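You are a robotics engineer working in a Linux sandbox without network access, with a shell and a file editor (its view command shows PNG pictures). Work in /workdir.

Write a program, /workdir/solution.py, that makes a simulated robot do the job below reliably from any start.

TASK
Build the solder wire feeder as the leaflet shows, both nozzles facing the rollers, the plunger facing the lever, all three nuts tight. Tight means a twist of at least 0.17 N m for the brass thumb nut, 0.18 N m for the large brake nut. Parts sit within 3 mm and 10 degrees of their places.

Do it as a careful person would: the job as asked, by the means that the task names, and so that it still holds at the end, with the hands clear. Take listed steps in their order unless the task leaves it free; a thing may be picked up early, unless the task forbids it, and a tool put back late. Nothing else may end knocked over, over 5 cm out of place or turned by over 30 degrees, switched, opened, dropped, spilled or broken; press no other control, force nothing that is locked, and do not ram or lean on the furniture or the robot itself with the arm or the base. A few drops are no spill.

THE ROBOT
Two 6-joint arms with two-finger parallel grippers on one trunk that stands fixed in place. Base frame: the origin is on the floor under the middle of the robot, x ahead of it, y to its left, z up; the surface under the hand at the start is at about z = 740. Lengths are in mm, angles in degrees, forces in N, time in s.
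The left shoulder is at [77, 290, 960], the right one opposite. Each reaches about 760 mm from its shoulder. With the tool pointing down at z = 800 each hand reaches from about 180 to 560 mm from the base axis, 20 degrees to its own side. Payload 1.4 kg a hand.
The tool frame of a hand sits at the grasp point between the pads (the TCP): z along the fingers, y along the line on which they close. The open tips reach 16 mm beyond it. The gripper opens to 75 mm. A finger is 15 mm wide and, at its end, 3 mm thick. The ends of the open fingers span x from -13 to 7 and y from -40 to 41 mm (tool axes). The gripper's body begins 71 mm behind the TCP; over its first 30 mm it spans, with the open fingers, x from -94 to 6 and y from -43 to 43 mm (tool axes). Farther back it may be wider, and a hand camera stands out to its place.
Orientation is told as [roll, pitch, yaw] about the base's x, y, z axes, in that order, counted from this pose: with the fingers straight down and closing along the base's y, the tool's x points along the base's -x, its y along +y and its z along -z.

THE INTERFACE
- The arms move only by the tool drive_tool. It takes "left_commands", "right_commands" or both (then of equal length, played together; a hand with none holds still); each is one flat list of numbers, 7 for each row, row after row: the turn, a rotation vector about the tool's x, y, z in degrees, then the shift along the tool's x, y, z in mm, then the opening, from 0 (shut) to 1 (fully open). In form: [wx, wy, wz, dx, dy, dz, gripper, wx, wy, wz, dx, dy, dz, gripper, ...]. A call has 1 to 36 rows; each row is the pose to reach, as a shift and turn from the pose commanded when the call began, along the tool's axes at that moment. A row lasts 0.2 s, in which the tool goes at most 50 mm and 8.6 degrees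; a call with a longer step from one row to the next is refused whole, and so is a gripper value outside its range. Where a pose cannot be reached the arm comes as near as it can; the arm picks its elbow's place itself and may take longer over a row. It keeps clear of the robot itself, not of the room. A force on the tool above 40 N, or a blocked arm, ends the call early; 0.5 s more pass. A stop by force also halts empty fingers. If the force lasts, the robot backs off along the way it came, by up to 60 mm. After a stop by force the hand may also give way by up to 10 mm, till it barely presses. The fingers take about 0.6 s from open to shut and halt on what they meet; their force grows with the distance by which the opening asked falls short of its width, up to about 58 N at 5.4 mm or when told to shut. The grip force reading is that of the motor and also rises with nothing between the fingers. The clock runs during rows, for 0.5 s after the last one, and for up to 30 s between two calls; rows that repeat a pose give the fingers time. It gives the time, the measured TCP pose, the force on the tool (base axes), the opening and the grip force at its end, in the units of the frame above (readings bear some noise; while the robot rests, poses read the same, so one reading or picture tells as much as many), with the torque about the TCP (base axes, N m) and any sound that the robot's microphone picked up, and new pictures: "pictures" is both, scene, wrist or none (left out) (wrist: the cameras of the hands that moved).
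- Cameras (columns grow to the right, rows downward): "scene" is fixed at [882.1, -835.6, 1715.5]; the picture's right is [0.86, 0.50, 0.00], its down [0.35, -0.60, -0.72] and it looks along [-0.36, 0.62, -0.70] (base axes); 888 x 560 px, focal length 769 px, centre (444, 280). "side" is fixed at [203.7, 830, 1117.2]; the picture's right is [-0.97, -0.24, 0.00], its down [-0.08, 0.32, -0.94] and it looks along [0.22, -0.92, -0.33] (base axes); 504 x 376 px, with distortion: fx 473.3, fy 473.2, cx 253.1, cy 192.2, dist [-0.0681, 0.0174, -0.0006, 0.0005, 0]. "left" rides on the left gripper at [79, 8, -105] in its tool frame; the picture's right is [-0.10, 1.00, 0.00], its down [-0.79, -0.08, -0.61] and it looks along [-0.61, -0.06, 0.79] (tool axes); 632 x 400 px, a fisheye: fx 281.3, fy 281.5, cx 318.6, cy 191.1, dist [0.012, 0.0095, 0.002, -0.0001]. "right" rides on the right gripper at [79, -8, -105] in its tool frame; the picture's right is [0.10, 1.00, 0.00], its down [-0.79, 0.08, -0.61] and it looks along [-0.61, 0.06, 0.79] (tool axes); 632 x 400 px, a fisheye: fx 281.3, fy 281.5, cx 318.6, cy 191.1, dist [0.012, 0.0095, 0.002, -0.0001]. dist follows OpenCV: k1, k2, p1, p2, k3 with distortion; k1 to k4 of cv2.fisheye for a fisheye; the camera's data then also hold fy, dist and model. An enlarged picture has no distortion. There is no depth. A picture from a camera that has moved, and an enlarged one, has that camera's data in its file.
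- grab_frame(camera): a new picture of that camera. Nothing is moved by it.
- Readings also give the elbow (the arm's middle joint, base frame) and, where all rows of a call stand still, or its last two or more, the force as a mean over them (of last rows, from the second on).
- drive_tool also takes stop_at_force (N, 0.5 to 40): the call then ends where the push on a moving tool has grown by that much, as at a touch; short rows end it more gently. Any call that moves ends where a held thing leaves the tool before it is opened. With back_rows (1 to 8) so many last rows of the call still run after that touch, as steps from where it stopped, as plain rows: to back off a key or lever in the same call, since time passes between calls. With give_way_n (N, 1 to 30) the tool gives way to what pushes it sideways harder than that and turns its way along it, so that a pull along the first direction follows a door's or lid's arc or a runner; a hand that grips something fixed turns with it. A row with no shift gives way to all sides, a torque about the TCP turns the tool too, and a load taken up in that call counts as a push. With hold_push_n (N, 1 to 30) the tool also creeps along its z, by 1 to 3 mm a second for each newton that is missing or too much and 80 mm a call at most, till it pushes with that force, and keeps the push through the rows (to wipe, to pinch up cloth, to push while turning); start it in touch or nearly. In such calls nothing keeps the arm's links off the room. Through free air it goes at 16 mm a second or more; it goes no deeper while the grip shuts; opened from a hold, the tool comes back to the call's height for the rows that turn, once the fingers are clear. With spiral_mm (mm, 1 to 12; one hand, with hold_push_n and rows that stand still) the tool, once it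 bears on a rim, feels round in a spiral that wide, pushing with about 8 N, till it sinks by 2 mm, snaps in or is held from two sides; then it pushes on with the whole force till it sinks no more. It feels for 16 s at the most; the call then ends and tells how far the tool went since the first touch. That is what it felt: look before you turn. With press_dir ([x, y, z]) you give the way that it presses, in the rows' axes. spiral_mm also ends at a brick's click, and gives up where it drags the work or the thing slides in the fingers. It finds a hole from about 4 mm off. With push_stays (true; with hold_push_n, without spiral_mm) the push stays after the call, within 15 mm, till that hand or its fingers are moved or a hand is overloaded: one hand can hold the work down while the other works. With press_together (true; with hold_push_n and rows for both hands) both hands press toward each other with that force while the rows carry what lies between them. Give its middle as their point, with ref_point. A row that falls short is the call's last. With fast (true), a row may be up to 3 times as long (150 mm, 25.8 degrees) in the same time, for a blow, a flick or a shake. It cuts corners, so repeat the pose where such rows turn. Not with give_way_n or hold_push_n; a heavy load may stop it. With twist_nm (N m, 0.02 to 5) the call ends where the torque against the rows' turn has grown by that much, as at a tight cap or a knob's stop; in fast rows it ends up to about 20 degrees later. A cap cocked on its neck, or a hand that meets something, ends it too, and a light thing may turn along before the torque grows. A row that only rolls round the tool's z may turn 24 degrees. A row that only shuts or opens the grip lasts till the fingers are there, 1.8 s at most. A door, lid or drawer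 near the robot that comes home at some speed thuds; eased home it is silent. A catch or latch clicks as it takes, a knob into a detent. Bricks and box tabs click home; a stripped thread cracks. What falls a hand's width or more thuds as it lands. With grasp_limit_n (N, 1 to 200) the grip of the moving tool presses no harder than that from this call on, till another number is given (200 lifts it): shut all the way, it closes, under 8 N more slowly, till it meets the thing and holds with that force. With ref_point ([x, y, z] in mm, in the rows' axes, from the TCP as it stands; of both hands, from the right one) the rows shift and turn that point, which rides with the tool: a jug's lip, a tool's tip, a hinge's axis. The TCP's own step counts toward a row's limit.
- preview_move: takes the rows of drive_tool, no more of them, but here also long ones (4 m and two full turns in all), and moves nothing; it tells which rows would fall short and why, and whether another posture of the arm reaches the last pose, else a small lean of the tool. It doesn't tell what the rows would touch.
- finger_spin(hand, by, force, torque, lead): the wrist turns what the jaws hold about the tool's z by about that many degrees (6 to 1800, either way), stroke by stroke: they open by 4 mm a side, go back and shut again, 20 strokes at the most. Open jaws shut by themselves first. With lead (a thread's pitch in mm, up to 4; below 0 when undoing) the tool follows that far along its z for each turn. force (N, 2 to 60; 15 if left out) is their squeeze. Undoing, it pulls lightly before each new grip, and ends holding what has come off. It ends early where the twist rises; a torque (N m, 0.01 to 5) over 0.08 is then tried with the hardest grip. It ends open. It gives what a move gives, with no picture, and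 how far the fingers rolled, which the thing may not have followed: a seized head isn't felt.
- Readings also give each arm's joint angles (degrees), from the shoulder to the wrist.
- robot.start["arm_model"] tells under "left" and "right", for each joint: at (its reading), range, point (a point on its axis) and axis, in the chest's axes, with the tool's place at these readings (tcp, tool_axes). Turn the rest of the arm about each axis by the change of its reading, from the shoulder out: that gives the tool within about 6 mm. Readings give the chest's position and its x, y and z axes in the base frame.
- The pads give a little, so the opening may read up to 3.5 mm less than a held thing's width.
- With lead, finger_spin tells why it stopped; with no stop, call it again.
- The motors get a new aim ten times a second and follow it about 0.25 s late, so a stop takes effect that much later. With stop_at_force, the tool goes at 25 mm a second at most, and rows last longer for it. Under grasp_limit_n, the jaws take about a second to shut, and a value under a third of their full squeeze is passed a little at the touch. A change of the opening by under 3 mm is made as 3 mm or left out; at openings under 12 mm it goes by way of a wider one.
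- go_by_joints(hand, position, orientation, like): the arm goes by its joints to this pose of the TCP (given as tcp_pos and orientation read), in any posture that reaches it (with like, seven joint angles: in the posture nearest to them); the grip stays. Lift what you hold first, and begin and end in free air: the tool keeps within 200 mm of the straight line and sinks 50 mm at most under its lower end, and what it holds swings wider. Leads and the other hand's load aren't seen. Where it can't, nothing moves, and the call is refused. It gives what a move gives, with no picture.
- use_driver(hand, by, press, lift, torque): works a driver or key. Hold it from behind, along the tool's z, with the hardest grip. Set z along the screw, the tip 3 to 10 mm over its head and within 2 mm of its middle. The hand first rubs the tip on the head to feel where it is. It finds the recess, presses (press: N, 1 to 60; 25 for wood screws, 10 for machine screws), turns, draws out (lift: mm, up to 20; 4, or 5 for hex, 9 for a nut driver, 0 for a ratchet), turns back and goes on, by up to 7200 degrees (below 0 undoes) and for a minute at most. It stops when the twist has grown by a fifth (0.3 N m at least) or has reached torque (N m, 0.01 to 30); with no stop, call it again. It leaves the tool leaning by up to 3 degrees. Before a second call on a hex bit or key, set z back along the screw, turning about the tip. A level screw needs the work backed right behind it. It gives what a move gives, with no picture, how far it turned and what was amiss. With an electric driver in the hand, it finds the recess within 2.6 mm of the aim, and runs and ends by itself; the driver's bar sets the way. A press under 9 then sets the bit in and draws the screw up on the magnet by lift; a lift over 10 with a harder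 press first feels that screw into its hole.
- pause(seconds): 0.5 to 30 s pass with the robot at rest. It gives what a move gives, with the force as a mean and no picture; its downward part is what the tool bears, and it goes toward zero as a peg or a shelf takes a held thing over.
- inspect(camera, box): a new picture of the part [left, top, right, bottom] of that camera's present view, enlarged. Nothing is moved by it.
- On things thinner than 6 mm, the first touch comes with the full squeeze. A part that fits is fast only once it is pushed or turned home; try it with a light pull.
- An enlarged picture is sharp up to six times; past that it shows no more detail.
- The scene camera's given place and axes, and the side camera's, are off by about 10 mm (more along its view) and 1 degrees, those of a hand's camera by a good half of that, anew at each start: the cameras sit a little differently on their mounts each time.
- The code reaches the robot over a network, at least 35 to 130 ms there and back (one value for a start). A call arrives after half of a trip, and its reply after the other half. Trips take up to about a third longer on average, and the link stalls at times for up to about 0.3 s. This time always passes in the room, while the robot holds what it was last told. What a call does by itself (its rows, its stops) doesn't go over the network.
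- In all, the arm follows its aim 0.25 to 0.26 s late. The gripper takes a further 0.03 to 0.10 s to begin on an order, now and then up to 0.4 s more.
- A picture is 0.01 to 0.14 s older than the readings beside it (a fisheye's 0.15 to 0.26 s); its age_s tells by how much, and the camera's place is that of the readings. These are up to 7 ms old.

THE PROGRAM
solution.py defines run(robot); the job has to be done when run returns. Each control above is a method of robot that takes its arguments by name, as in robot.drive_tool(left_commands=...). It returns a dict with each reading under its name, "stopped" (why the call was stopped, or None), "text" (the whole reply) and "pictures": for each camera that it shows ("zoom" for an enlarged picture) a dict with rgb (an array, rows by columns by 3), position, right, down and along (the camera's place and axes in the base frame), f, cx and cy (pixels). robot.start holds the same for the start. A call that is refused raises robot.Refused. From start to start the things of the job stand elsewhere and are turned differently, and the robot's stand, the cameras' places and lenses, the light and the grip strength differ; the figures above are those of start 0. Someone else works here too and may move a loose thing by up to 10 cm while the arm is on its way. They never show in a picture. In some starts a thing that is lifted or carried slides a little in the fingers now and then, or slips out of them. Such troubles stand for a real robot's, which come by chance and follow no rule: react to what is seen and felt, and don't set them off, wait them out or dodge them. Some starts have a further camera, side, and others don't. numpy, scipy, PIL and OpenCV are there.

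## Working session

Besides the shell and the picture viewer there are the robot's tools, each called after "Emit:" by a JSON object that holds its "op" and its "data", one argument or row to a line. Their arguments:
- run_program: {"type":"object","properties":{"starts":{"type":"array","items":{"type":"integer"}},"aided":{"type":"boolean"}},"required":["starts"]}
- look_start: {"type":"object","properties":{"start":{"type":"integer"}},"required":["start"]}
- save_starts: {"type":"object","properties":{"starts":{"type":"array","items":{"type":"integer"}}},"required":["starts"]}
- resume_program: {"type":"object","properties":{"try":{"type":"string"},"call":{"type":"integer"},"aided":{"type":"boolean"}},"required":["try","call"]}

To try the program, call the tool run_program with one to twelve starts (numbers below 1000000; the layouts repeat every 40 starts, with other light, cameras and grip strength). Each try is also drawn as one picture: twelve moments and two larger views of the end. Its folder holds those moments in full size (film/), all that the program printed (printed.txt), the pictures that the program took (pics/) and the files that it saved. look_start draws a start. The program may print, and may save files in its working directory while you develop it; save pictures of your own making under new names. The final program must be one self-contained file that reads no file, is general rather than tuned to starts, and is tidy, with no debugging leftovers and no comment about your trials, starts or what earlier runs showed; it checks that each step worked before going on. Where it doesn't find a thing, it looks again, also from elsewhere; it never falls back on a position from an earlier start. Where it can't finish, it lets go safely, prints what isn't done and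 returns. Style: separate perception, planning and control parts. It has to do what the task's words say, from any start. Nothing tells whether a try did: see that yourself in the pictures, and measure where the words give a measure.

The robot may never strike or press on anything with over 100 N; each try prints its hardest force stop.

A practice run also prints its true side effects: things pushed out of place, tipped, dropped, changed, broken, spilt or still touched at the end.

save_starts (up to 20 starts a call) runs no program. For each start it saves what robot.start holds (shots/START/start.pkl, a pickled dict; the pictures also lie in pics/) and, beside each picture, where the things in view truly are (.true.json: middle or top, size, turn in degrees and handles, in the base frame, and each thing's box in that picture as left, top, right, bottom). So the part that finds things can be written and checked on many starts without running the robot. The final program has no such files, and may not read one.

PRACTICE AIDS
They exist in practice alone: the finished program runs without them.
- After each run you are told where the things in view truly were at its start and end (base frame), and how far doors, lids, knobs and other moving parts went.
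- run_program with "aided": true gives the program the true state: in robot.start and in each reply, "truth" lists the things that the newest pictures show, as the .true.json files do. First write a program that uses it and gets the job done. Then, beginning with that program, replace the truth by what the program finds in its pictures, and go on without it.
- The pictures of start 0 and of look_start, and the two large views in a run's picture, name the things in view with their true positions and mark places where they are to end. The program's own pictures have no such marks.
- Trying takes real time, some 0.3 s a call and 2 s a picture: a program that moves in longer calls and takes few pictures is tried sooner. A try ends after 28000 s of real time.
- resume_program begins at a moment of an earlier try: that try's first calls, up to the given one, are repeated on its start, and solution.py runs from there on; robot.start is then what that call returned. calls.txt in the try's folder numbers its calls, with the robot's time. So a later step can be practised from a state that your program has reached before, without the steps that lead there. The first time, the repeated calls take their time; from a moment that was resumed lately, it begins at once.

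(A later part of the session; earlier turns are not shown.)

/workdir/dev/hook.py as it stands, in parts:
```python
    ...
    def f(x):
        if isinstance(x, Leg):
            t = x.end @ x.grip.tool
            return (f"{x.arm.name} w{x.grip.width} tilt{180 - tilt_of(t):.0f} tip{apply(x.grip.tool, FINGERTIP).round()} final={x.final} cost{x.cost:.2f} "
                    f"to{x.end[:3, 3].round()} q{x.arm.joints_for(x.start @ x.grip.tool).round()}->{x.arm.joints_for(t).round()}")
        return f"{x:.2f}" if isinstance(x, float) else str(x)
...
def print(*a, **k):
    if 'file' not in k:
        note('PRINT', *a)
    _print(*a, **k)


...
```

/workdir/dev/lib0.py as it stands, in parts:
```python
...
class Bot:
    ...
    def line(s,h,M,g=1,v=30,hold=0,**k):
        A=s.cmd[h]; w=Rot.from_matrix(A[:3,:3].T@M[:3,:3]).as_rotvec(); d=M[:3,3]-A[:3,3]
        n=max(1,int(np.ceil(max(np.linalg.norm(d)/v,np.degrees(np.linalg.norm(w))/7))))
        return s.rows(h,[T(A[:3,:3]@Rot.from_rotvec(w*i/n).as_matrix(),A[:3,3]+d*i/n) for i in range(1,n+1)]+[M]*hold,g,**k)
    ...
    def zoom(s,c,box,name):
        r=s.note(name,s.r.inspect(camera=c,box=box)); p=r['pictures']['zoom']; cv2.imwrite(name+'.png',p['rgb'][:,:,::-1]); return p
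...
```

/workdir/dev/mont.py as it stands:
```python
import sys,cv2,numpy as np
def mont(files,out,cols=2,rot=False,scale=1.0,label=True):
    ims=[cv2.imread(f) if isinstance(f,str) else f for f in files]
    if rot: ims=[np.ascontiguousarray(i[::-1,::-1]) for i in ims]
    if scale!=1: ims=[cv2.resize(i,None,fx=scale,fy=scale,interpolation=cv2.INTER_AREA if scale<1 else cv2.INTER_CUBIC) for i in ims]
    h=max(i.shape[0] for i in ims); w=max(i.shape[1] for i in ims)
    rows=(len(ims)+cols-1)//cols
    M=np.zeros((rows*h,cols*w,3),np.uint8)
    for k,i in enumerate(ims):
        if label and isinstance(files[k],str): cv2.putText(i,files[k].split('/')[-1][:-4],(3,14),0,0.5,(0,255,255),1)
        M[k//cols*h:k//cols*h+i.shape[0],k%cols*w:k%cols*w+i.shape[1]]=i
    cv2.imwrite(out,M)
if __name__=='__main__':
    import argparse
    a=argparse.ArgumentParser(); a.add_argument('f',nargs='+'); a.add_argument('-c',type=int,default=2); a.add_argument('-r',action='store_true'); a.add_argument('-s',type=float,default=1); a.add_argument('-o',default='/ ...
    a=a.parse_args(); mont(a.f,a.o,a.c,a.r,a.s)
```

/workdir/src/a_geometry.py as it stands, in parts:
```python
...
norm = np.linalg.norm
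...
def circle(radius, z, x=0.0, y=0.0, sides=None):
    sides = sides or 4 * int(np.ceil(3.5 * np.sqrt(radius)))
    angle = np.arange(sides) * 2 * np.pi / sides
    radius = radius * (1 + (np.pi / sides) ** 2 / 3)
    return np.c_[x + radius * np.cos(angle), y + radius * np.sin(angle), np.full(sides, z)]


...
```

```bash
cd /workdir; cat > dev/an3.py <<'EOF'
import json,glob,numpy as np,sys,cv2
np.set_printoptions(suppress=True,precision=1,linewidth=200)
D=[dict(json.loads(l),s=f.split('start')[1].split('/')[0]) for f in sorted(glob.glob('runs/022_*/data.jsonl')) for l in open(f)]
im=np.full((1000,1500,3),255,np.uint8)
for c,kind in enumerate(('spring block','brass nut','brake disc')):
    d=[x for x in D if x['kind']==kind]
    A=lambda k,d=d:np.array([x[k] for x in d])
    ins=np.array(['slide' not in x for x in d])
    print(kind,len(d),'direct',ins.sum(),'fast',ins[A('trial')%2==0].mean().round(2),'slow',ins[A('trial')%2==1].mean().round(2))
    for k in ('hover','hover_v','touch','touch_v','touch_f'):
        print('  ',k,'in',A(k)[ins].mean(0),A(k)[ins].std(0),'out',A(k)[~ins].mean(0),A(k)[~ins].std(0))
    o=[x for x in d if 'slide' in x]
    print('   slide dz',np.sort((A('slide_v',o)-A('touch_v',o))[:,2]))
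    print('   slide dxy',np.sort(np.linalg.norm((A('slide_v',o)-A('touch_v',o))[:,:2],axis=1)))
    P=lambda e,r=0:(int(250+500*c+e[0]*60),int(250+500*r-e[1]*60))
    for r in (1,2,3): cv2.circle(im,P((0,0)),60*r,(200,200,200))
    for k in range(-8,2): cv2.line(im,P((-4,k*.6+2),1),P((4,k*.6+2),1),(0,0,0) if k==0 else (210,210,210))
    for k in range(5): cv2.line(im,P((-4+2*k,-3),1),P((-4+2*k,3),1),(210,210,210))
    for x,i in zip(d,ins):
        cv2.line(im,P(x['hover_v']),P(x['touch_v']),(150,220,150) if i else (170,170,255))
        cv2.putText(im,x['s'],P(x['touch_v']),0,.35,(0,130,0) if i else (0,0,255))
        cv2.putText(im,x['s'],P((np.linalg.norm(x['touch_v'][:2])*2-4,x['touch_v'][2]*.6+2),1),0,.35,(0,130,0) if i else (0,0,255))
cv2.imwrite('dev/m.png',im)
for x in D:
    if x['kind']=='brass nut': print(x['s'],x['trial'],'t',int(x['tilt']),np.array(x['touch']),np.array(x['touch_v']),np.array(x.get('slide_v',[])),'ang',x['angle'],np.array(x.get('turned_v',[])),'pull',np.array(x['pull']),x['pull_f'][2],'lift',x['lifted'][2])
EOF
python3 dev/an3.py; grep -v "fit#" runs/022_start6/log.txt | cut -c1-170 | head -40
```

```text
spring block 72 direct 25 fast 0.22 slow 0.5
   hover in [-0.  -0.1  2.6] [0.6 0.5 0.9] out [-0.2 -0.2  3. ] [0.5 0.6 0.6]
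   hover_v in [-0.2  0.1  2.7] [0.7 0.8 1. ] out [-0.2 -0.6  2.7] [0.5 1.5 0.8]
   touch in [ 0.4  0.  -5.9] [0.6 0.5 1.2] out [-1.3  0.  -3. ] [1.  0.4 0.7]
   touch_v in [ 0.5  0.2 -5.3] [0.4 1.  1.6] out [-1.  -0.5 -2. ] [1.1 1.5 0.6]
   touch_f in [-0.4 -0.2  1.9] [2.8 0.7 2.7] out [-0.4 -0.1  8.4] [2.7 0.8 2.2]
   slide dz [-6.9 -5.9 -5.8 -4.6 -4.4 -3.6 -3.6 -3.3 -3.2 -2.2 -0.1 -0.1 -0.1 -0.1 -0.1 -0.1 -0.1 -0.1 -0.1 -0.1 -0.  -0.  -0.  -0.  -0.  -0.   0.   0.   0.   0.   0.   0.   0.   0.   0.   0.   0.   0.1  0.1
  0.1  0.1  0.1  0.1  0.1  0.1  0.2  0.6]
   slide dxy [ 0.   0.1  0.1  0.1  0.1  0.1  0.1  0.1  0.1  0.1  0.1  0.1  0.1  0.1  0.1  0.1  0.1  0.2  0.2  0.2  0.2  0.2  0.2  0.2  0.2  0.2  0.2  0.3  0.3  0.3  0.3  0.3  0.3  0.6  0.6  0.6  0.8  1.   1.2
  1.7  2.2  2.7  3.   3.2  3.3  3.6 10.7]
brass nut 68 direct 29 fast 0.41 slow 0.45
   hover in [ 0.1 -0.   3. ] [0.9 0.6 1.1] out [-0.   0.2  3.3] [1.  0.5 1.1]
   hover_v in [0.3 0.2 2.7] [1.1 0.7 1.3] out [0.4 0.6 3.1] [1.2 2.  1.4]
   touch in [-0.8 -0.1 -2.7] [0.6 0.4 0.3] out [-1.4  0.  -1.1] [1.  0.4 0.7]
   touch_v in [-0.2 -0.  -1.9] [0.2 0.1 0.3] out [-0.7  0.6  0. ] [1.2 2.1 0.9]
   touch_f in [ 0.  -0.1  7.2] [2.9 0.7 2.6] out [-0.1  0.  10.6] [3.1 0.9 3.2]
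   slide dz [-2.1 -0.2 -0.2 -0.  -0.  -0.  -0.  -0.  -0.  -0.   0.   0.   0.   0.   0.   0.   0.   0.   0.   0.   0.   0.   0.   0.   0.   0.   0.   0.   0.   0.   0.   0.1  0.1  0.1  0.1  0.1  0.1  0.1  0.4]
   slide dxy [0.  0.  0.  0.1 0.1 0.1 0.1 0.1 0.1 0.1 0.1 0.1 0.1 0.1 0.1 0.1 0.1 0.1 0.1 0.1 0.1 0.1 0.1 0.1 0.1 0.1 0.1 0.1 0.2 0.2 0.2 0.3 0.4 0.4 0.5 0.6 1.6 1.6 4.9]
brake disc 63 direct 36 fast 0.46 slow 0.71
   hover in [0.1 0.1 2.9] [0.7 0.5 0.8] out [-0.   0.2  3.1] [0.8 0.4 0.9]
   hover_v in [0.2 0.3 3. ] [0.7 0.7 0.9] out [-0.   1.3  3. ] [0.8 1.2 1.3]
   touch in [-0.  -0.  -5.9] [0.5 0.3 0.7] out [-0.9  0.1 -1.8] [1.8 0.3 0.6]
   touch_v in [ 0.2  0.2 -5.3] [0.5 0.5 1. ] out [-0.4  1.4 -0.3] [1.9 1.2 1.2]
   touch_f in [-0.6 -0.1  1.2] [1.6 0.6 0.6] out [ 0.2  0.  10.4] [1.9 0.7 5.7]
   slide dz [-7.2 -7.1 -5.2 -4.7 -4.3 -4.2 -1.1 -0.7 -0.1 -0.1 -0.   0.   0.   0.   0.   0.   0.   0.   0.   0.1  0.1  0.1  0.1  0.1  0.1  0.1  0.2]
   slide dxy [0.  0.  0.1 0.1 0.1 0.1 0.1 0.1 0.2 0.2 0.2 0.3 0.4 0.4 0.5 0.6 1.  1.1 1.2 1.3 1.6 1.9 2.4 2.5 2.5 3.6 6.3]
0 0 t 10 [-1.8 -0.1 -0.8] [-1.8  3.   0.1] [-1.7  3.   0.2] ang 0 [] pull [0.1 5.5 3.9] -1.2 lift 2.02
0 1 t 10 [-0.9  0.3 -1.3] [-0.4  2.2  0.1] [-0.4  2.3  0.1] ang 0 [] pull [1.  5.  4.8] -2.2 lift 3.74
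0 2 t 10 [ 0.4 -0.2 -0.7] [0.6 3.1 0.1] [0.6 3.  0.1] ang 0 [] pull [2.4 6.4 6.5] -1.2 lift 2.39
0 3 t 10 [-0.2  0.3 -3.1] [-0.2  0.1 -1.9] [] ang 0 [] pull [1.3 3.7 4. ] -2.0 lift 2.48
0 4 t 10 [-0.8 -0.  -2.4] [-0.6 -0.  -1.9] [] ang 40 [-0.1  0.3 -1.9] pull [-0.   2.   1.5] -11.3 lift 3.21
0 5 t 10 [-0.5  0.1 -3. ] [-0.1  0.1 -1.8] [] ang 40 [ 0.1  0.1 -1.9] pull [-0.2  2.4  2.1] -4.2 lift 2.88
0 6 t 10 [-0.9 -0.1 -2.6] [-0.1  0.1 -2.1] [] ang 40 [-0.1  0.2 -2.1] pull [0.1 3.  1.8] -5.6 lift 2.17
0 7 t 10 [-0.7  0.2 -3. ] [-0.   0.1 -2.1] [] ang 100 [ 0.1  0.2 -1.9] pull [-0.3  2.6  1.6] -10.0 lift 4.0
0 8 t 10 [-1.7 -0.8 -0.8] [-0.8 -1.8  0. ] [-0.7 -1.8  0. ] ang 100 [ 0.1  0.1 -1.8] pull [-0.1  2.5  1.7] -4.7 lift 2.38
10 0 t 10 [-0.6 -0.1 -2.2] [-0.4  0.1 -2. ] [] ang 0 [] pull [0.5 3.7 4.5] -2.8 lift 4.94
10 1 t 10 [-1.  -0.1 -0.9] [ 0.2 -1.4  0.1] [-0.4  0.1 -2. ] ang 0 [] pull [-0.2  5.3  5.5] -2.7 lift 4.96
10 2 t 10 [-2.6  0.2 -0.5] [-0.1 -5.7  0. ] [ 0.  -5.7  0.1] ang 0 [] pull [2.3 5.6 6.3] -0.4 lift 4.19
10 3 t 10 [-0.8 -0.1 -2.5] [-0.5  0.1 -1.9] [] ang 0 [] pull [-0.8  3.9  4.4] -2.5 lift 3.64
10 4 t 10 [-1.2  0.4 -2.2] [-0.5  0.1 -1.9] [] ang 40 [-0.5  0.3 -1.8] pull [0.1 4.3 0.9] -13.1 lift 3.73
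10 5 t 10 [-1.1 -0.3 -1. ] [-0.2 -4.8  0.2] [-0.1 -4.8  0.3] ang 40 [-1.9 -4.1  0.3] pull [0.4 4.6 5.1] -2.8 lift 2.84
10 6 t 10 [-0.9  0.2 -2.3] [-0.5  0.2 -1.9] [] ang 40 [-0.3  0.3 -1.8] pull [-0.6  2.4  1.2] -12.2 lift 3.52
10 7 t 10 [-1.5  0.  -1.1] [ 0.6 -1.5  0.3] [ 0.7 -1.5  0.3] ang 100 [-0.1  0.4 -1.8] pull [-0.7  2.3  1.4] -11.4 lift 2.37
10 8 t 10 [-2.6  0.6 -2.5] [-0.4  0.2 -1.9] [] ang 100 [-0.2  0.4 -2.2] pull [-0.4  2.3  1.1] -10.9 lift 4.47
11 0 t 9 [-0.8  0.4 -0.7] [-0.8  1.8  0.1] [-0.7  1.8  0.1] ang 0 [] pull [-0.4  5.8  3.6] -1.6 lift 2.19
11 1 t 9 [-1.3  0.5 -1.2] [-1.6  3.3  0.2] [-1.5  3.3  0.2] ang 0 [] pull [-0.4  6.3  3.1] -1.3 lift 3.28
11 2 t 9 [-0.7  0.2 -0.6] [-0.6  2.4  0.1] [-0.5  2.4  0.1] ang 0 [] pull [-0.8  4.4  2.4] -3.1 lift 2.71
11 3 t 9 [-0.9 -0.3 -3.2] [-0.2 -0.1 -2. ] [] ang 0 [] pull [0.6 1.7 3.4] -2.5 lift 3.58
11 4 t 9 [-0.6  0.7 -2.9] [-0.3 -0.1 -2. ] [] ang 40 [-0.2  0.1 -2.1] pull [0.2 2.3 1.7] -6.0 lift 2.74
11 5 t 9 [-1.   0.1 -3.2] [-0.2 -0.1 -2. ] [] ang 40 [-0.2 -0.  -2.1] pull [0.4 2.3 2.2] -3.9 lift 2.96
11 6 t 10 [-0.1  0.5 -2.1] [ 0.  -0.1 -2.2] [ 0.1 -0.1 -2.2] ang 40 [-0.  -0.1 -2.2] pull [0.4 2.2 2.4] -7.0 lift 4.32
11 7 t 10 [-0.1  0.6 -2.5] [ 0.3 -0.2 -0.6] [] ang 100 [-0.   0.1 -2.2] pull [0.  2.7 1.6] -7.3 lift 2.94
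11 8 t 10 [-1.9 -0.7 -0.7] [-1.6 -0.5 -0.1] [-1.6 -0.5 -0.1] ang 100 [-0.  -0.1 -2.3] pull [0.1 2.8 2.1] -6.9 lift 3.78
2 0 t 30 [-0.8  0.1 -1.1] [-0.6  2.6  0.1] [-0.1  2.5  0.2] ang 0 [] pull [1.5 4.8 4.3] -1.6 lift 3.91
2 1 t 30 [-1.3 -0.1 -1.6] [-0.7  2.9  0.2] [0.8 2.3 0.3] ang 0 [] pull [0.4 5.  2.3] -1.5 lift 3.02
2 2 t 30 [-2.  -1.  -1.7] [-1.4  1.6  0.2] [3.4 0.8 0.2] ang 0 [] pull [0.7 5.9 3.5] -1.6 lift 1.67
2 3 t 30 [-0.5 -0.2 -2.7] [-0.3  0.  -1.9] [] ang 0 [] pull [-0.   1.6  2.9] -1.5 lift 3.1
2 4 t 30 [-0.3 -0.3 -2.4] [ 0.2  0.  -1.8] [] ang 40 [-0.2  0.1 -1.9] pull [-0.5  1.6  1.6] -3.8 lift 5.02
2 5 t 30 [-2.2 -0.1 -3.4] [-0.2 -0.  -1.9] [] ang 40 [-0.2 -0.1 -1.9] pull [0.4 1.8 1.2] -5.7 lift 1.13
2 6 t 30 [-1.5  0.2 -2. ] [-0.5  0.  -1.9] [-0.6  0.1 -1.9] ang 40 [-0.5  0.2 -2. ] pull [-2.7  1.5  0.8] -7.9 lift 4.49
2 7 t 30 [-2.  -0.9 -1.9] [ 2.9 -0.7  0.4] [ 3.2 -0.6  0.4] ang 100 [ 3.8 -0.3 -4.4] pull [6.6 2.6 2.4] -2.1 lift -0.58
3 0 t 20 [-0.8  0.5 -1. ] [-0.6  3.8  0.3] [-0.4  3.7  0.3] ang 0 [] pull [0.2 5.3 2.4] -1.4 lift 3.61
3 1 t 20 [-3.2  0.5 -1.6] [-2.6  4.2  0.3] [-2.5  4.2  0.3] ang 0 [] pull [0.7 6.7 4.5] -0.9 lift 3.18
3 2 t 20 [-1.6  0.4 -1.6] [-1.2  3.3  0.3] [-1.   3.3  0.3] ang 0 [] pull [-0.5  6.6  2.7] -2.3 lift 2.5
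3 3 t 19 [ 1.5 -0.4 -0.7] [1.9 0.  0.5] [2.  0.  0.5] ang 0 [] pull [1.6 6.2 3. ] -1.1 lift 3.89
3 4 t 19 [-0.3 -0.1 -1.9] [-0.5 -0.2 -1.7] [-0.5 -0.1 -1.7] ang 40 [-0.2  0.2 -2. ] pull [0.7 1.6 1.4] -9.6 lift 3.3
3 5 t 19 [-0.3 -0.3 -2.1] [-0.2 -0.1 -1.7] [-0.3 -0.1 -1.7] ang 40 [-0.1  0.1 -2. ] pull [0.9 2.2 0.8] -8.5 lift 3.04
3 6 t 20 [-0.6 -0.1 -2.8] [-0.2 -0.1 -1.8] [] ang 40 [-0.1  0.1 -2.1] pull [0.6 1.8 1.4] -8.0 lift 4.48
5 0 t 10 [-0.8 -0.6 -2.7] [-0.1 -0.1 -2.1] [] ang 0 [] pull [0.7 0.8 2.1] -4.3 lift 1.79
5 1 t 10 [-2.  -0.1 -1. ] [-1.4  1.9  0.1] [-1.3  1.9  0.1] ang 0 [] pull [0.1 5.4 5.5] 0.1 lift 4.48
5 2 t 10 [-0.8 -0.6 -2.6] [-0.1 -0.1 -2.1] [] ang 0 [] pull [0.6 0.7 2.8] -1.9 lift 4.58
5 3 t 10 [ 0.1 -0.3 -2.7] [ 0.  -0.1 -2.1] [] ang 0 [] pull [0.3 2.4 3.4] -2.8 lift 2.25
5 4 t 10 [-0.1 -0.9 -2.7] [ 0.3 -0.1 -2. ] [] ang 40 [-0.2 -0.  -1.4] pull [0.7 1.7 1.5] -4.5 lift 3.72
5 5 t 10 [-0.2 -0.3 -2.9] [-0.  -0.1 -2.1] [] ang 40 [ 0.2 -0.1 -2.3] pull [0.7 1.4 1.7] -7.5 lift 3.28
5 6 t 10 [-2.7  0.7 -1. ] [-2.5  0.3  0. ] [-2.4  0.3  0.1] ang 40 [ 0.1  0.  -2.4] pull [0.8 1.4 1.8] -2.6 lift 3.07
5 7 t 10 [-3.1 -0.1 -1.4] [-2.9  0.2  0. ] [-2.9  0.1  0.1] ang 100 [ 0.   0.2 -1.8] pull [-0.   1.6  1.8] -7.1 lift -0.59
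6 0 t 9 [-0.6 -0.6 -2.3] [-0.2  0.  -1.8] [] ang 0 [] pull [-0.2  3.4  3.2] -2.7 lift 1.51
6 1 t 9 [-0.7 -0.7 -2.9] [ 0.  -0.2 -1.8] [] ang 0 [] pull [-0.7  3.7  4.2] -2.5 lift 2.53
6 2 t 9 [-1.  -1.1 -2.2] [-0.4 -0.3 -1.7] [] ang 0 [] pull [0.7 1.3 2.8] -2.0 lift 2.35
6 3 t 10 [-0.9 -0.1 -2.9] [-0.4  0.2 -1.8] [] ang 0 [] pull [-0.3  4.1  3.7] -2.7 lift 4.75
6 4 t 10 [-2.6  0.6 -0.8] [-2.   0.8  0.2] [-2.   0.8  0.3] ang 40 [-0.1  0.1 -2. ] pull [0.4 2.  2.1] -8.3 lift 4.46
6 5 t 10 [-0.2  0.2 -2.7] [-0.1  0.  -1.8] [] ang 40 [-0.1 -0.  -1.9] pull [0.4 1.2 1.7] -8.6 lift 3.66
6 6 t 9 [-1.2 -0.1 -2.2] [-0.2  0.  -1.8] [] ang 40 [-0.2  0.1 -1.9] pull [0.6 1.9 1.7] -6.7 lift 1.47
6 7 t 9 [-3.6  0.2 -1.1] [-2.6  0.5  0.4] [-2.5  0.5  0.4] ang 100 [ 0.1 -0.  -2.3] pull [-0.4  2.1  1.6] -7.7 lift 2.55
6 8 t 9 [-1.1 -0.  -2.1] [-0.   0.  -1.8] [ 0.   0.1 -1.8] ang 100 [ 0.1 -0.1 -2.5] pull [-0.1  2.4  1.5] -6.2 lift 2.65
9 0 t 10 [-1.9 -0.2  0.7] [-1.8  1.1  1.2] [-1.2  1.2  1.6] ang 0 [] pull [0.2 0.7 3.9] -1.1 lift 3.14
9 1 t 10 [-2.4 -0.3  0.3] [-2.   0.7  1.5] [-1.9  0.7  1.5] ang 0 [] pull [-1.   2.4  4.8] -1.8 lift 2.9
9 2 t 10 [-1.   0.4  0.3] [-0.6  1.8  1.4] [-0.8  1.5  1.2] ang 0 [] pull [-0.4  4.8  3.7] -2.7 lift 2.77
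9 3 t 10 [-0.9  0.1 -2.2] [-0.3 -0.4 -0.5] [-0.3 -0.3 -0.4] ang 0 [] pull [0.8 4.4 4.9] -1.3 lift 2.12
9 4 t 10 [ 0.2  0.4 -0. ] [ 0.8 -0.6  1.5] [ 0.8 -0.6  1.4] ang 40 [-0.3  0.2 -1.9] pull [-0.4  2.9  2.6] -8.0 lift 2.65
9 5 t 10 [-1.   0.6 -1.9] [-0.5 -0.2 -0.6] [-0.6 -0.2 -0.6] ang 40 [-0.3  0.2 -1.9] pull [-1.1  3.5  2.6] -9.9 lift 2.72
9 6 t 10 [-1.1  0.8 -0. ] [-0.5  1.3  1.5] [-0.8  1.   1.2] ang 40 [-0.3  0.2 -2. ] pull [-0.4  2.6  2.8] -4.1 lift 2.95
9 7 t 10 [-1.3 -0.2 -2. ] [-0.5 -0.3 -0.7] [-0.5 -0.2 -0.8] ang 100 [-0.   0.3 -2.1] pull [-2.1  4.9  2.4] -10.0 lift 4.27
9 8 t 10 [-3.1  0.3 -0.5] [-0.2 -2.4  1. ] [-0.1 -2.4  1. ] ang 100 [-0.2  0.4 -1.9] pull [-1.4  3.3  2.3] -8.3 lift 2.56
[38 66s 105r] ===== step 1 pinch lever checkpoint 38
[38 66s 105r] leg right w6 tilt20 tip[ 0.  0. 12.] final=True cost2.65 to[365.  26. 774.] q[ 1. 60. 60. 38. 99. 31.]->[ 46.  39.  94.  26.  79. -29.] None
[41 74s 111r] reached [ 0.91  1.95  1.23 -0.6   0.2   0.12]
[42 74s 113r] seen [ 1.58  2.02  1.22 -0.59  0.2   0.09]
[44 77s 116r] closed [-0.69  0.67  0.04 -0.11 -0.19 -0.02] 4.60 [-6.  -0.8  2.2]
[46 79s 120r] grasp [ 0.4   0.85  0.52  1.55 -0.5   0.02]
[49 86s 131r] seat [-1.79 -1.24 22.57 -0.36  0.2  -0.07] slide [-0.15 -0.09 -0.41 -0.36 -1.75  0.13]
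[52 90s 135r] plunge 0 [-0.66 -0.01 -6.78 -0.04  0.18  0.16] [-3.1 -2.3  0.2]
[53 92s 137r] down False [-0.25 -0.04 -0.46 -0.01  0.03  0.14] [-1.1  0.7  5.1]
[58 96s 144r] seated [ 0.3  -0.22  0.05  0.79 -0.06  0.18] eye [ -51.   -105.25  128.62]
[61 107s 154r] reached [ 2.65  0.05  2.13 -0.23 -0.03 -0.45]
[62 107s 156r] seen [ 3.56 -0.93  2.31 -0.14 -0.02 -0.24]
[65 112s 160r] closed [-1.23 -0.05 -0.84 -0.   -0.04 -0.25] 21.30 [ 3.6 -0.7  0.2]
[67 113s 163r] grasp [ 0.1  -3.    2.03 -0.48  0.44  0.4 ]
[71 125s 177r] set down None [ 0.62 -0.03 -0.98  0.09 -0.01 -0.15] [-4.3 -6.1  2. ]
[78 145s 191r] reached [ 1.44 -1.92 -0.4   0.54  0.56  0.57]
[79 145s 193r] seen [ 4.52 -2.83 -3.26  0.79  0.56  1.95]
[82 149s 196r] closed [ 1.52  0.35 -0.29 -0.05  0.34  0.19] 20.90 [-1.3  0.3  0.2]
[84 151s 200r] grasp [-0.41  0.43 -0.82  0.01  0.92 -1.07]
[87 158s 211r] seat [ 0.47 -1.02 17.13  1.64 -2.75  3.18] slide [-0.23 -0.85  1.35 -2.07  1.47 -1.47]
[112 180s 266r] seat [ 0.08  0.78 11.17  0.75  0.03 -0.04] slide [-0.73 -1.    1.84 -2.19  2.27 -1.48]
[132 198s 311r] seat [ 0.   -0.   11.87 -0.07  0.08 -0.01] slide [-0.72 -1.    1.81 -2.2   2.28 -1.49]
[156 229s 370r] set down None [-0.54 -1.   -2.55 -0.23  0.11  0.46] [-1.4  0.8  1.9]
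[161 240s 380r] reached [ 1.19  1.31  0.74 -0.58  0.25 -0.43]
[162 240s 382r] seen [ 1.42  3.61  0.22 -0.58  0.25 -0.43]
[164 243s 387r] closed [-0.8  -0.55 -0.01  0.16 -0.43 -0.17] 23.60 [-2.9 -0.6  1.7]
[166 245s 392r] grasp [ 1.36  0.07  0.18  0.38 -0.26  0.14]
[169 251s 403r] seat [ 0.12 -0.96 16.47  0.02  0.24 -0.04] slide [-1.28 -0.09  0.11 -0.4  -0.24 -0.07]
[190 270s 442r] seat [-1.49  1.58  9.77  0.32  0.47 -0.22] slide [-1.38 -0.11  0.24 -0.42 -0.17 -0.07]
[222 311s 513r] seat [-0.04 -0.19 11.48 -0.   -0.05  0.02] slide [-1.19 -0.09  0.2  -0.42 -0.16 -0.07]
[263 376s 617r] set down None [-1.46 -1.12 -1.39 -0.4   0.35 -0.37] [-6.1  1.2  3.4]
[268 386s 625r] reached [-0.47 -1.11  0.09  0.39 -0.16  0.  ]
[269 386s 627r] seen [-0.67 -1.44 -0.36  0.38 -0.15  0.01]
[270 388s 629r] closed [-0.67 -1.44 -0.36  0.38 -0.15  0.01] 38.40 [-0.6  0.9  1.8]
[272 390s 633r] grasp [ 0.7  -0.02  1.07 -0.12  0.32 -0.07]
[275 395s 641r] seat [ 2.55 -2.65 67.55 -0.13  0.07 -0.27] slide [-1.01 -0.03 -0.79  0.14  0.35  0.05]
[294 412s 674r] seat [ 0.13  0.95 64.33  0.16 -0.36  0.04] slide [-1.   -0.02 -0.8   0.14  0.33  0.05]
[308 424s 699r] seat [-0.18  0.73 63.13  0.25 -0.04  0.02] slide [-1.   -0.01 -0.77  0.14  0.32  0.05]
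[323 444s 731r] set down None [ 0.57 -0.97 -1.13 -0.36  0.07 -0.75] [-4.2 -0.8  2.5]
[325 447s 735r] END
```

View /workdir/dev/m.png

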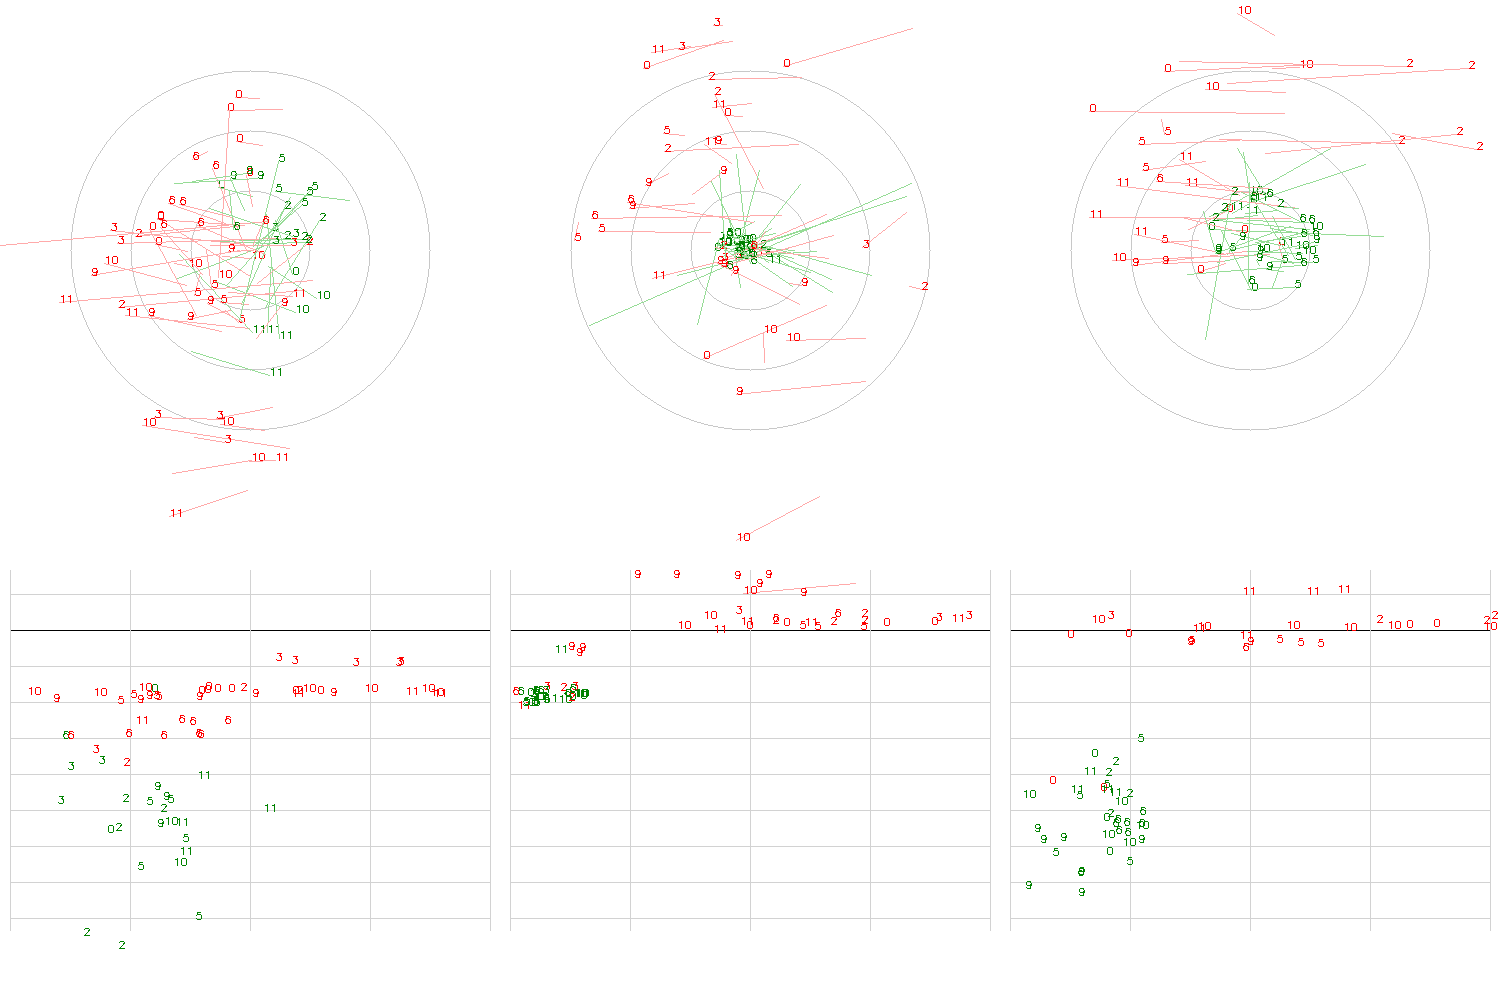

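```bash
cd /workdir; grep -n "seat \|BASE" runs/022_start9/log.txt | sed -n 36,52p | cut -c1-90; cat runs/022_start9/pics/004_zoom.json | head -c 700; echo; sed -n 1,12p runs/022_start9/calls.txt | cut -c1-200; cat runs/02[12]_*/log.txt | grep "sight BASE" | awk '{print $7}' | sort | uniq -c | awk '{printf "%s:%s ",$2,$1}'; echo;  cat runs/021_*/log.txt | grep "=====\|seated" | grep -v fit# | awk '/=====/{k=$7" "$8; next} {$1=$2=$3=$4=""; print k,$0}' | sort | cut -c1-110
```

```text
79:[121 162s 264r]     fit#62 sight BASE s=0.85 n=479
80:[123 164s 269r]     fit#63 sight BASE s=0.83 n=475
81:[125 166s 274r]     fit#64 sight BASE s=0.85 n=479
82:[127 168s 278r]     fit#65 sight BASE s=0.83 n=480
83:[129 170s 282r]     fit#66 sight BASE s=0.86 n=481
94:[148 214s 339r]     fit#72 sight BASE s=0.74 n=435
96:[149 214s 341r] seat [-1.88 -1.09 17.27  0.31  0.19 -0.26] slide [-1.62 -0.35 -1.84 -0.
97:[151 215s 345r]     fit#74 sight BASE s=0.78 n=460
98:[153 217s 349r]     fit#75 sight BASE s=0.79 n=477
99:[155 219s 354r]     fit#76 sight BASE s=0.79 n=473
100:[160 224s 364r]     fit#77 sight BASE s=0.77 n=469
101:[162 226s 368r]     fit#78 sight BASE s=0.79 n=473
102:[164 228s 372r]     fit#79 sight BASE s=0.78 n=468
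103:[171 236s 385r]     fit#80 sight BASE s=0.77 n=459
104:[173 237s 389r]     fit#81 sight BASE s=0.77 n=462
105:[175 239s 393r]     fit#82 sight BASE s=0.77 n=459
106:[180 244s 403r]     fit#83 sight BASE s=0.79 n=473
{"position": [276.5, 121.0, 1090.8], "right": [0.7261, 0.6875, 0.0146], "down": [0.4721, -0.5138, 0.7164], "along": [0.5, -0.5133, -0.6975], "f": 516.3, "cx": 314.4, "cy": 240.4, "age_s": 0.203}
1 2.8 s drive_tool
2 5.8 s drive_tool
3 5.9 s inspect
4 6.2 s inspect
5 8.2 s inspect
6 12.7 s drive_tool
7 12.8 s inspect
8 18.8 s drive_tool
9 18.9 s inspect
10 22.2 s drive_tool
11 22.3 s inspect
12 25.1 s drive_tool
s=0.18:1 s=0.20:2 s=0.21:1 s=0.26:1 s=0.27:1 s=0.29:1 s=0.30:3 s=0.35:1 s=0.36:1 s=0.37:2 s=0.38:1 s=0.39:1 s=0.42:1 s=0.44:1 s=0.47:3 s=0.51:1 s=0.52:1 s=0.54:1 s=0.55:1 s=0.58:1 s=0.59:3 s=0.62:1 s=0.63:2 s=0.64:1 s=0.65:1 s=0.66:2 s=0.69:2 s=0.70:1 s=0.72:1 s=0.73:1 s=0.74:1 s=0.75:2 s=0.76:4 s=0.77:6 s=0.78:15 s=0.79:18 s=0.80:16 s=0.81:13 s=0.82:17 s=0.83:27 s=0.84:41 s=0.85:63 s=0.86:64 s=0.87:70 s=0.88:62 s=0.89:90 s=0.90:88 s=0.91:86 s=0.92:77 s=0.93:58 s=0.94:31 s=0.95:20 s=0.96:13 s=0.97:4 s=0.98:5 s=0.99:4 s=1.00:1 
brake disc     [-0.48 -0.26 -0.11 0.17 -0.02 -0. ] eye [105.8 -51.28 117.85]
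brake disc     [-0.65 0.21 -0.44 -0.04 0.04 -0. ] eye [-66.89 -72. 132.48]
brake nut     [ 0.03 0.32 7.84 -0.23 0.01 0. ] eye [-45.09 87.28 143.59]
brake nut     [ 0.58 -0.24 0.41 0.15 0.14 -0. ] eye [ 78.24 -56.24 137.5 ]
brake nut     [-0.04 -0.39 7.75 0.14 0.02 -0. ] eye [ 33.18 -113.39 127.37]
brake nut     [-0.34 0.01 0.78 -0.05 -0.07 0. ] eye [-92.63 30.72 134.39]
brass nut     [ 0.01 0.05 -0.14 0.02 -0.17 0. ] eye [ 50.31 84.05 142.52]
brass nut     [ 0.01 0.05 5.44 -0.17 -0.14 -0. ] eye [-132.21 -46.21 95.57]
brass nut     [ 0.03 -0.01 0.15 -0. 0.04 -0. ] eye [-117.74 -9.4 117.85]
brass nut     [ 0.06 -0.32 0.22 -0.11 -0.08 -0. ] eye [ 9.92 -95.68 137.11]
brass nut     [ 0.09 0.05 0.17 -0.2 -0.13 -0. ] eye [ 98.6 23.23 144.23]
brass nut     [ 0.16 -0.23 5.67 0.11 -0.14 0. ] eye [-70.3 -72.84 145.93]
brass nut     [ 0.18 0.08 5.82 0.05 0.04 -0. ] eye [ 92.78 70.66 126.57]
brass nut     [ 0.36 0.07 0.25 -0.15 -0.1 -0. ] eye [ 37.39 92.21 145.15]
brass nut     [-0.02 0.11 6.55 -0.06 0.24 -0. ] eye [-38.21 90.96 143.78]
brass nut     [-0.03 -1.15 6.97 0.25 -0.35 -0. ] eye [-83.04 -55.81 149.45]
brass nut     [-0.25 0.09 -0.43 0.05 0.09 -0. ] eye [ 90.47 -50.72 143.68]
brass nut     [-0.44 0.03 6.16 0.18 0.49 0. ] eye [-62.24 83.42 149.65]
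cover checkpoint     [ 0.76 0.58 -0.05 -0.1 0.1 -0.31] eye [ 99.87 14.78 134.19]
cover checkpoint     [ 1.07 0.22 -0.12 -0.13 0. 0.15] eye [-156.65 10.93 49.39]
cover checkpoint     [-0.27 0.38 0.8 -0.26 0.09 0.29] eye [-120.59 5.67 117.2 ]
cover checkpoint     [-0.52 -0.75 0.64 0.12 -0.14 -0.2 ] eye [143.94 2.32 84.33]
cover checkpoint     [-1.16 -0.88 0.04 0.18 0.11 0.05] eye [-191.11 -3.03 94.11]
drive roller     [ 0.16 0.22 -0.39 0.01 -0.21 -0.71] eye [ 75.52 -61.27 130.82]
drive roller     [ 0.21 0.35 -0.22 0.04 -0.23 0. ] eye [ 81.23 -59.78 142.62]
drive roller     [ 0.24 0.41 -0.18 0.17 -0.08 -0.08] eye [ 19.47 94.56 132.29]
drive roller     [ 0.26 0.05 -0.07 -0.06 0.06 -0.12] eye [-88.79 82.31 103.7 ]
drive roller     [ 0.37 -0.26 -0.21 0.02 0.02 0.58] eye [-120.06 -45.3 100.98]
drive roller     [-0.18 -0.14 -0.04 0.04 0.13 0.05] eye [-34.55 108.15 112.16]
pinch lever     [ 0.5 0.18 0.26 0.2 -0.12 -0.67] eye [ 14.36 -99.31 149.88]
pinch lever     [ 0.59 0.34 -0.04 0.55 -0.17 -0.47] eye [ 10.2 -110.53 123.12]
pinch lever     [-0.04 -0.83 0.2 -0.12 0.27 0.3 ] eye [-117.2 -40.41 110. ]
pinch lever     [-0.35 -0.43 -0.04 -0.67 0.16 0.04] eye [ -4.97 106.79 126.05]
pinch lever     [-0.36 -0.3 -0.14 -0.86 -0.01 0.56] eye [ -7.37 108.69 123.74]
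pinch lever     [-0.37 -0.39 0.08 0.07 0.12 0.16] eye [-39.29 115.11 112.65]
pinch roller     [ 0.05 0.53 -0.05 0.17 0.01 0. ] eye [ -7.11 96.49 130.65]
pinch roller     [ 0.2 0.48 -0.17 0.02 -0.01 0. ] eye [ 45.7 -90.45 141.59]
pinch roller     [ 0.89 -0.92 0.14 -0.03 -0.15 0. ] eye [ 48.33 -101.15 116.63]
pinch roller     [-0.4 0.98 -0.01 0.07 0.02 0. ] eye [ -5.35 115.67 111.38]
pinch roller     [-0.79 -0.77 -0.12 0.07 0.05 -0. ] eye [-47.07 112.79 101.06]
pressure collar     [-0.22 0.84 -0.3 0.48 -0.43 -0. ] eye [-66.28 -70.18 132.35]
pressure collar     [0.37 0.24 0.12 0.31 0.42 0. ] eye [106.13 -50.72 121.41]
spacer sleeve     [ 0.17 0.1 0.12 0.07 -0.03 0. ] eye [-102.62 77.02 91.85]
spacer sleeve     [ 0.26 -0.41 -0.18 -0.05 0.07 -0. ] eye [ 83.38 -82.82 119.76]
spacer sleeve     [ 0.32 -0.46 0.36 0.07 0.05 -0. ] eye [ 72.6 -65.67 143.47]
spacer sleeve     [ 0.66 -0.31 0.23 -0.07 -0.07 0. ] eye [ 72.44 -68.43 150.43]
spacer sleeve     [ 0.78 -1.11 -0.68 -0.06 -0.1 0. ] eye [ 47.66 -88.4 149.16]
spacer sleeve     [-0.12 -0.38 0.04 -0.21 -0.09 -0. ] eye [-140.28 -10.13 76.12]
spacer sleeve     [-0.3 0.5 0.23 -0.13 0.08 -0. ] eye [-89.27 67.02 129.32]
spacer sleeve     [-0.34 0.59 0.04 0.01 0.04 0. ] eye [ 39.47 88.77 136.5 ]
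spacer sleeve     [-0.59 0.37 0.02 0.06 -0.05 0. ] eye [ 11.49 95.74 142.2 ]
spacer sleeve     [-0.92 -0.39 0.23 -0.04 -0.15 -0. ] eye [-111.18 -31.68 128.58]
spool checkpoint     [ 0.04 -0.29 -0.17 -0.06 0.03 -0. ] eye [-65.14 -70.1 150.58]
spool checkpoint     [ 0.73 -1.01 1.4 0.17 0.14 0. ] eye [103.68 -49.54 137.15]
spring block     [ 0.02 0.5 -1.43 -0.83 -0.37 -0.2 ] eye [ 14.94 -98.14 148.72]
spring block     [ 0.1 0.12 -0.66 -2.03 -0.09 0.41] eye [ 11.07 -126.62 97.97]
spring block     [ 0.12 -1.08 -0.37 0.77 -0.1 0.96] eye [ 12.21 137.52 62. ]
spring block     [ 0.28 -0.62 -1.03 -0.6 0.01 -0.05] eye [ -3.19 93.66 139.81]
spring block     [-0.22 -0.06 -0.72 -0.23 0.65 0.8 ] eye [-93.53 -6.64 145.28]
wire guide     [ 0.07 0.32 1.13 0.08 -1.21 0.22] eye [-96.36 -3.04 140.82]
wire guide     [ 0.19 0.01 -0.33 0.29 -1. -0.26] eye [128.07 -15.07 103.69]
wire guide     [ 0.37 0.43 -0.27 0.57 -0.62 -0.1 ] eye [-103.31 9.03 150.42]
wire guide     [ 0.42 -0.62 -0.58 0.01 0.25 -0.23] eye [-107.12 -9.53 131.92]
wire guide     [ 0.51 -0.25 -1.31 0.02 -0.84 0.03] eye [-97.71 -14.53 152.75]
wire guide     [ 0.56 -0.11 -1.34 -0.26 -0.32 -0.21] eye [-127.84 -12.32 111.91]
wire guide     [ 0.71 0.11 -1.18 0.01 -0.85 0.09] eye [-94.14 -13.33 147.29]
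wire guide     [-0.29 0.33 0.69 -0.06 -0.25 -0.07] eye [-77.3 -4.18 156.11]
wire guide     [-0.66 0.24 0.44 0.06 0.21 0.59] eye [-112.56 2.48 125.75]
wire guide     [-0.7 -0.19 -0.68 -0.04 -0.3 0.12] eye [120.73 5.81 110.59]
```

```bash
cd /workdir; cat > dev/t.py <<'EOF'
import json,glob,numpy as np
np.set_printoptions(suppress=True,precision=1,linewidth=200)
for run in ('021_start0','022_start3'):
    T={int(l.split()[0]):(float(l.split()[1]),l.split()[3]) for l in open(f'runs/{run}/calls.txt')}
    P={int(f.split('/')[-1].split('_')[0]):json.load(open(f)) for f in glob.glob(f'runs/{run}/pics/*zoom.json')}
    ks=sorted(P); print(ks[:12],[k for k in T if T[k][1]=='inspect'][:12])
    ins=[k for k in T if T[k][1]=='inspect']
    Q=dict(zip(ins,[P[k] for k in ks]))
    o=[]
    for k in ins:
        if k+1 in Q and T[k-1][1]!='inspect':
            d=np.subtract(Q[k+1]['position'],Q[k]['position'])
            o.append(f"{T[k-1][0]-T.get(k-2,(0,))[0]:.0f}s>{T[k+1][0]-T[k][0]:.1f}:{np.linalg.norm(d):.1f}")
    print(' '.join(o))
EOF
python3 dev/t.py; python3 dev/mont.py runs/022_start9/fits/{072,075}.jpg  -c 2 -s 1.1
```

```text
[4, 5, 6, 9, 12, 14, 17, 18, 20, 21, 22, 24] [3, 4, 5, 7, 9, 11, 13, 14, 16, 17, 18, 19]
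3s>0.3:0.0 3s>1.3:0.0 2s>0.9:0.1 5s>0.4:0.0 3s>1.2:0.0 2s>1.3:0.1 6s>0.7:0.0 5s>0.4:0.1 1s>0.4:0.1 5s>0.3:0.1 1s>0.2:0.1 6s>0.4:0.0 1s>0.4:0.1 4s>1.1:0.1 4s>0.8:0.1 4s>0.6:0.1 4s>0.8:0.0 4s>0.5:0.0 4s>0.3:0.0 1s>0.4:0.1 3s>1.1:0.0 5s>0.4:0.0 1s>0.4:0.0 1s>0.3:0.0 1s>0.4:0.1 5s>0.6:0.0 1s>0.4:0.1 6s>0.4:0.0 1s>0.4:0.0 6s>0.4:0.0 1s>0.4:0.1 7s>0.5:0.1 1s>0.3:0.4 1s>0.4:0.0 5s>0.4:0.0 1s>0.4:0.0 1s>0.5:0.1 2s>0.3:0.1 6s>0.3:0.0 1s>0.3:0.6 2s>0.4:0.1 5s>0.2:0.0 1s>0.3:0.0 6s>0.3:0.0 1s>0.3:0.1 4s>0.3:0.0 1s>0.3:0.1 1s>0.3:0.1 6s>0.3:0.1 1s>0.4:0.0 2s>0.3:0.0 2s>0.4:0.1
[4, 5, 6, 9, 12, 14, 17, 18, 20, 21, 22, 27] [3, 4, 5, 7, 9, 11, 13, 14, 16, 17, 18, 21]
5s>0.3:0.0 3s>1.1:0.0 3s>1.0:0.1 5s>0.4:0.0 3s>1.3:0.0 2s>0.8:0.0 3s>0.3:0.0 1s>0.3:0.0 1s>0.4:0.0 6s>0.3:0.0 1s>0.2:0.0 2s>0.3:0.1 5s>0.6:0.0 1s>0.5:0.5 2s>0.3:0.0
```

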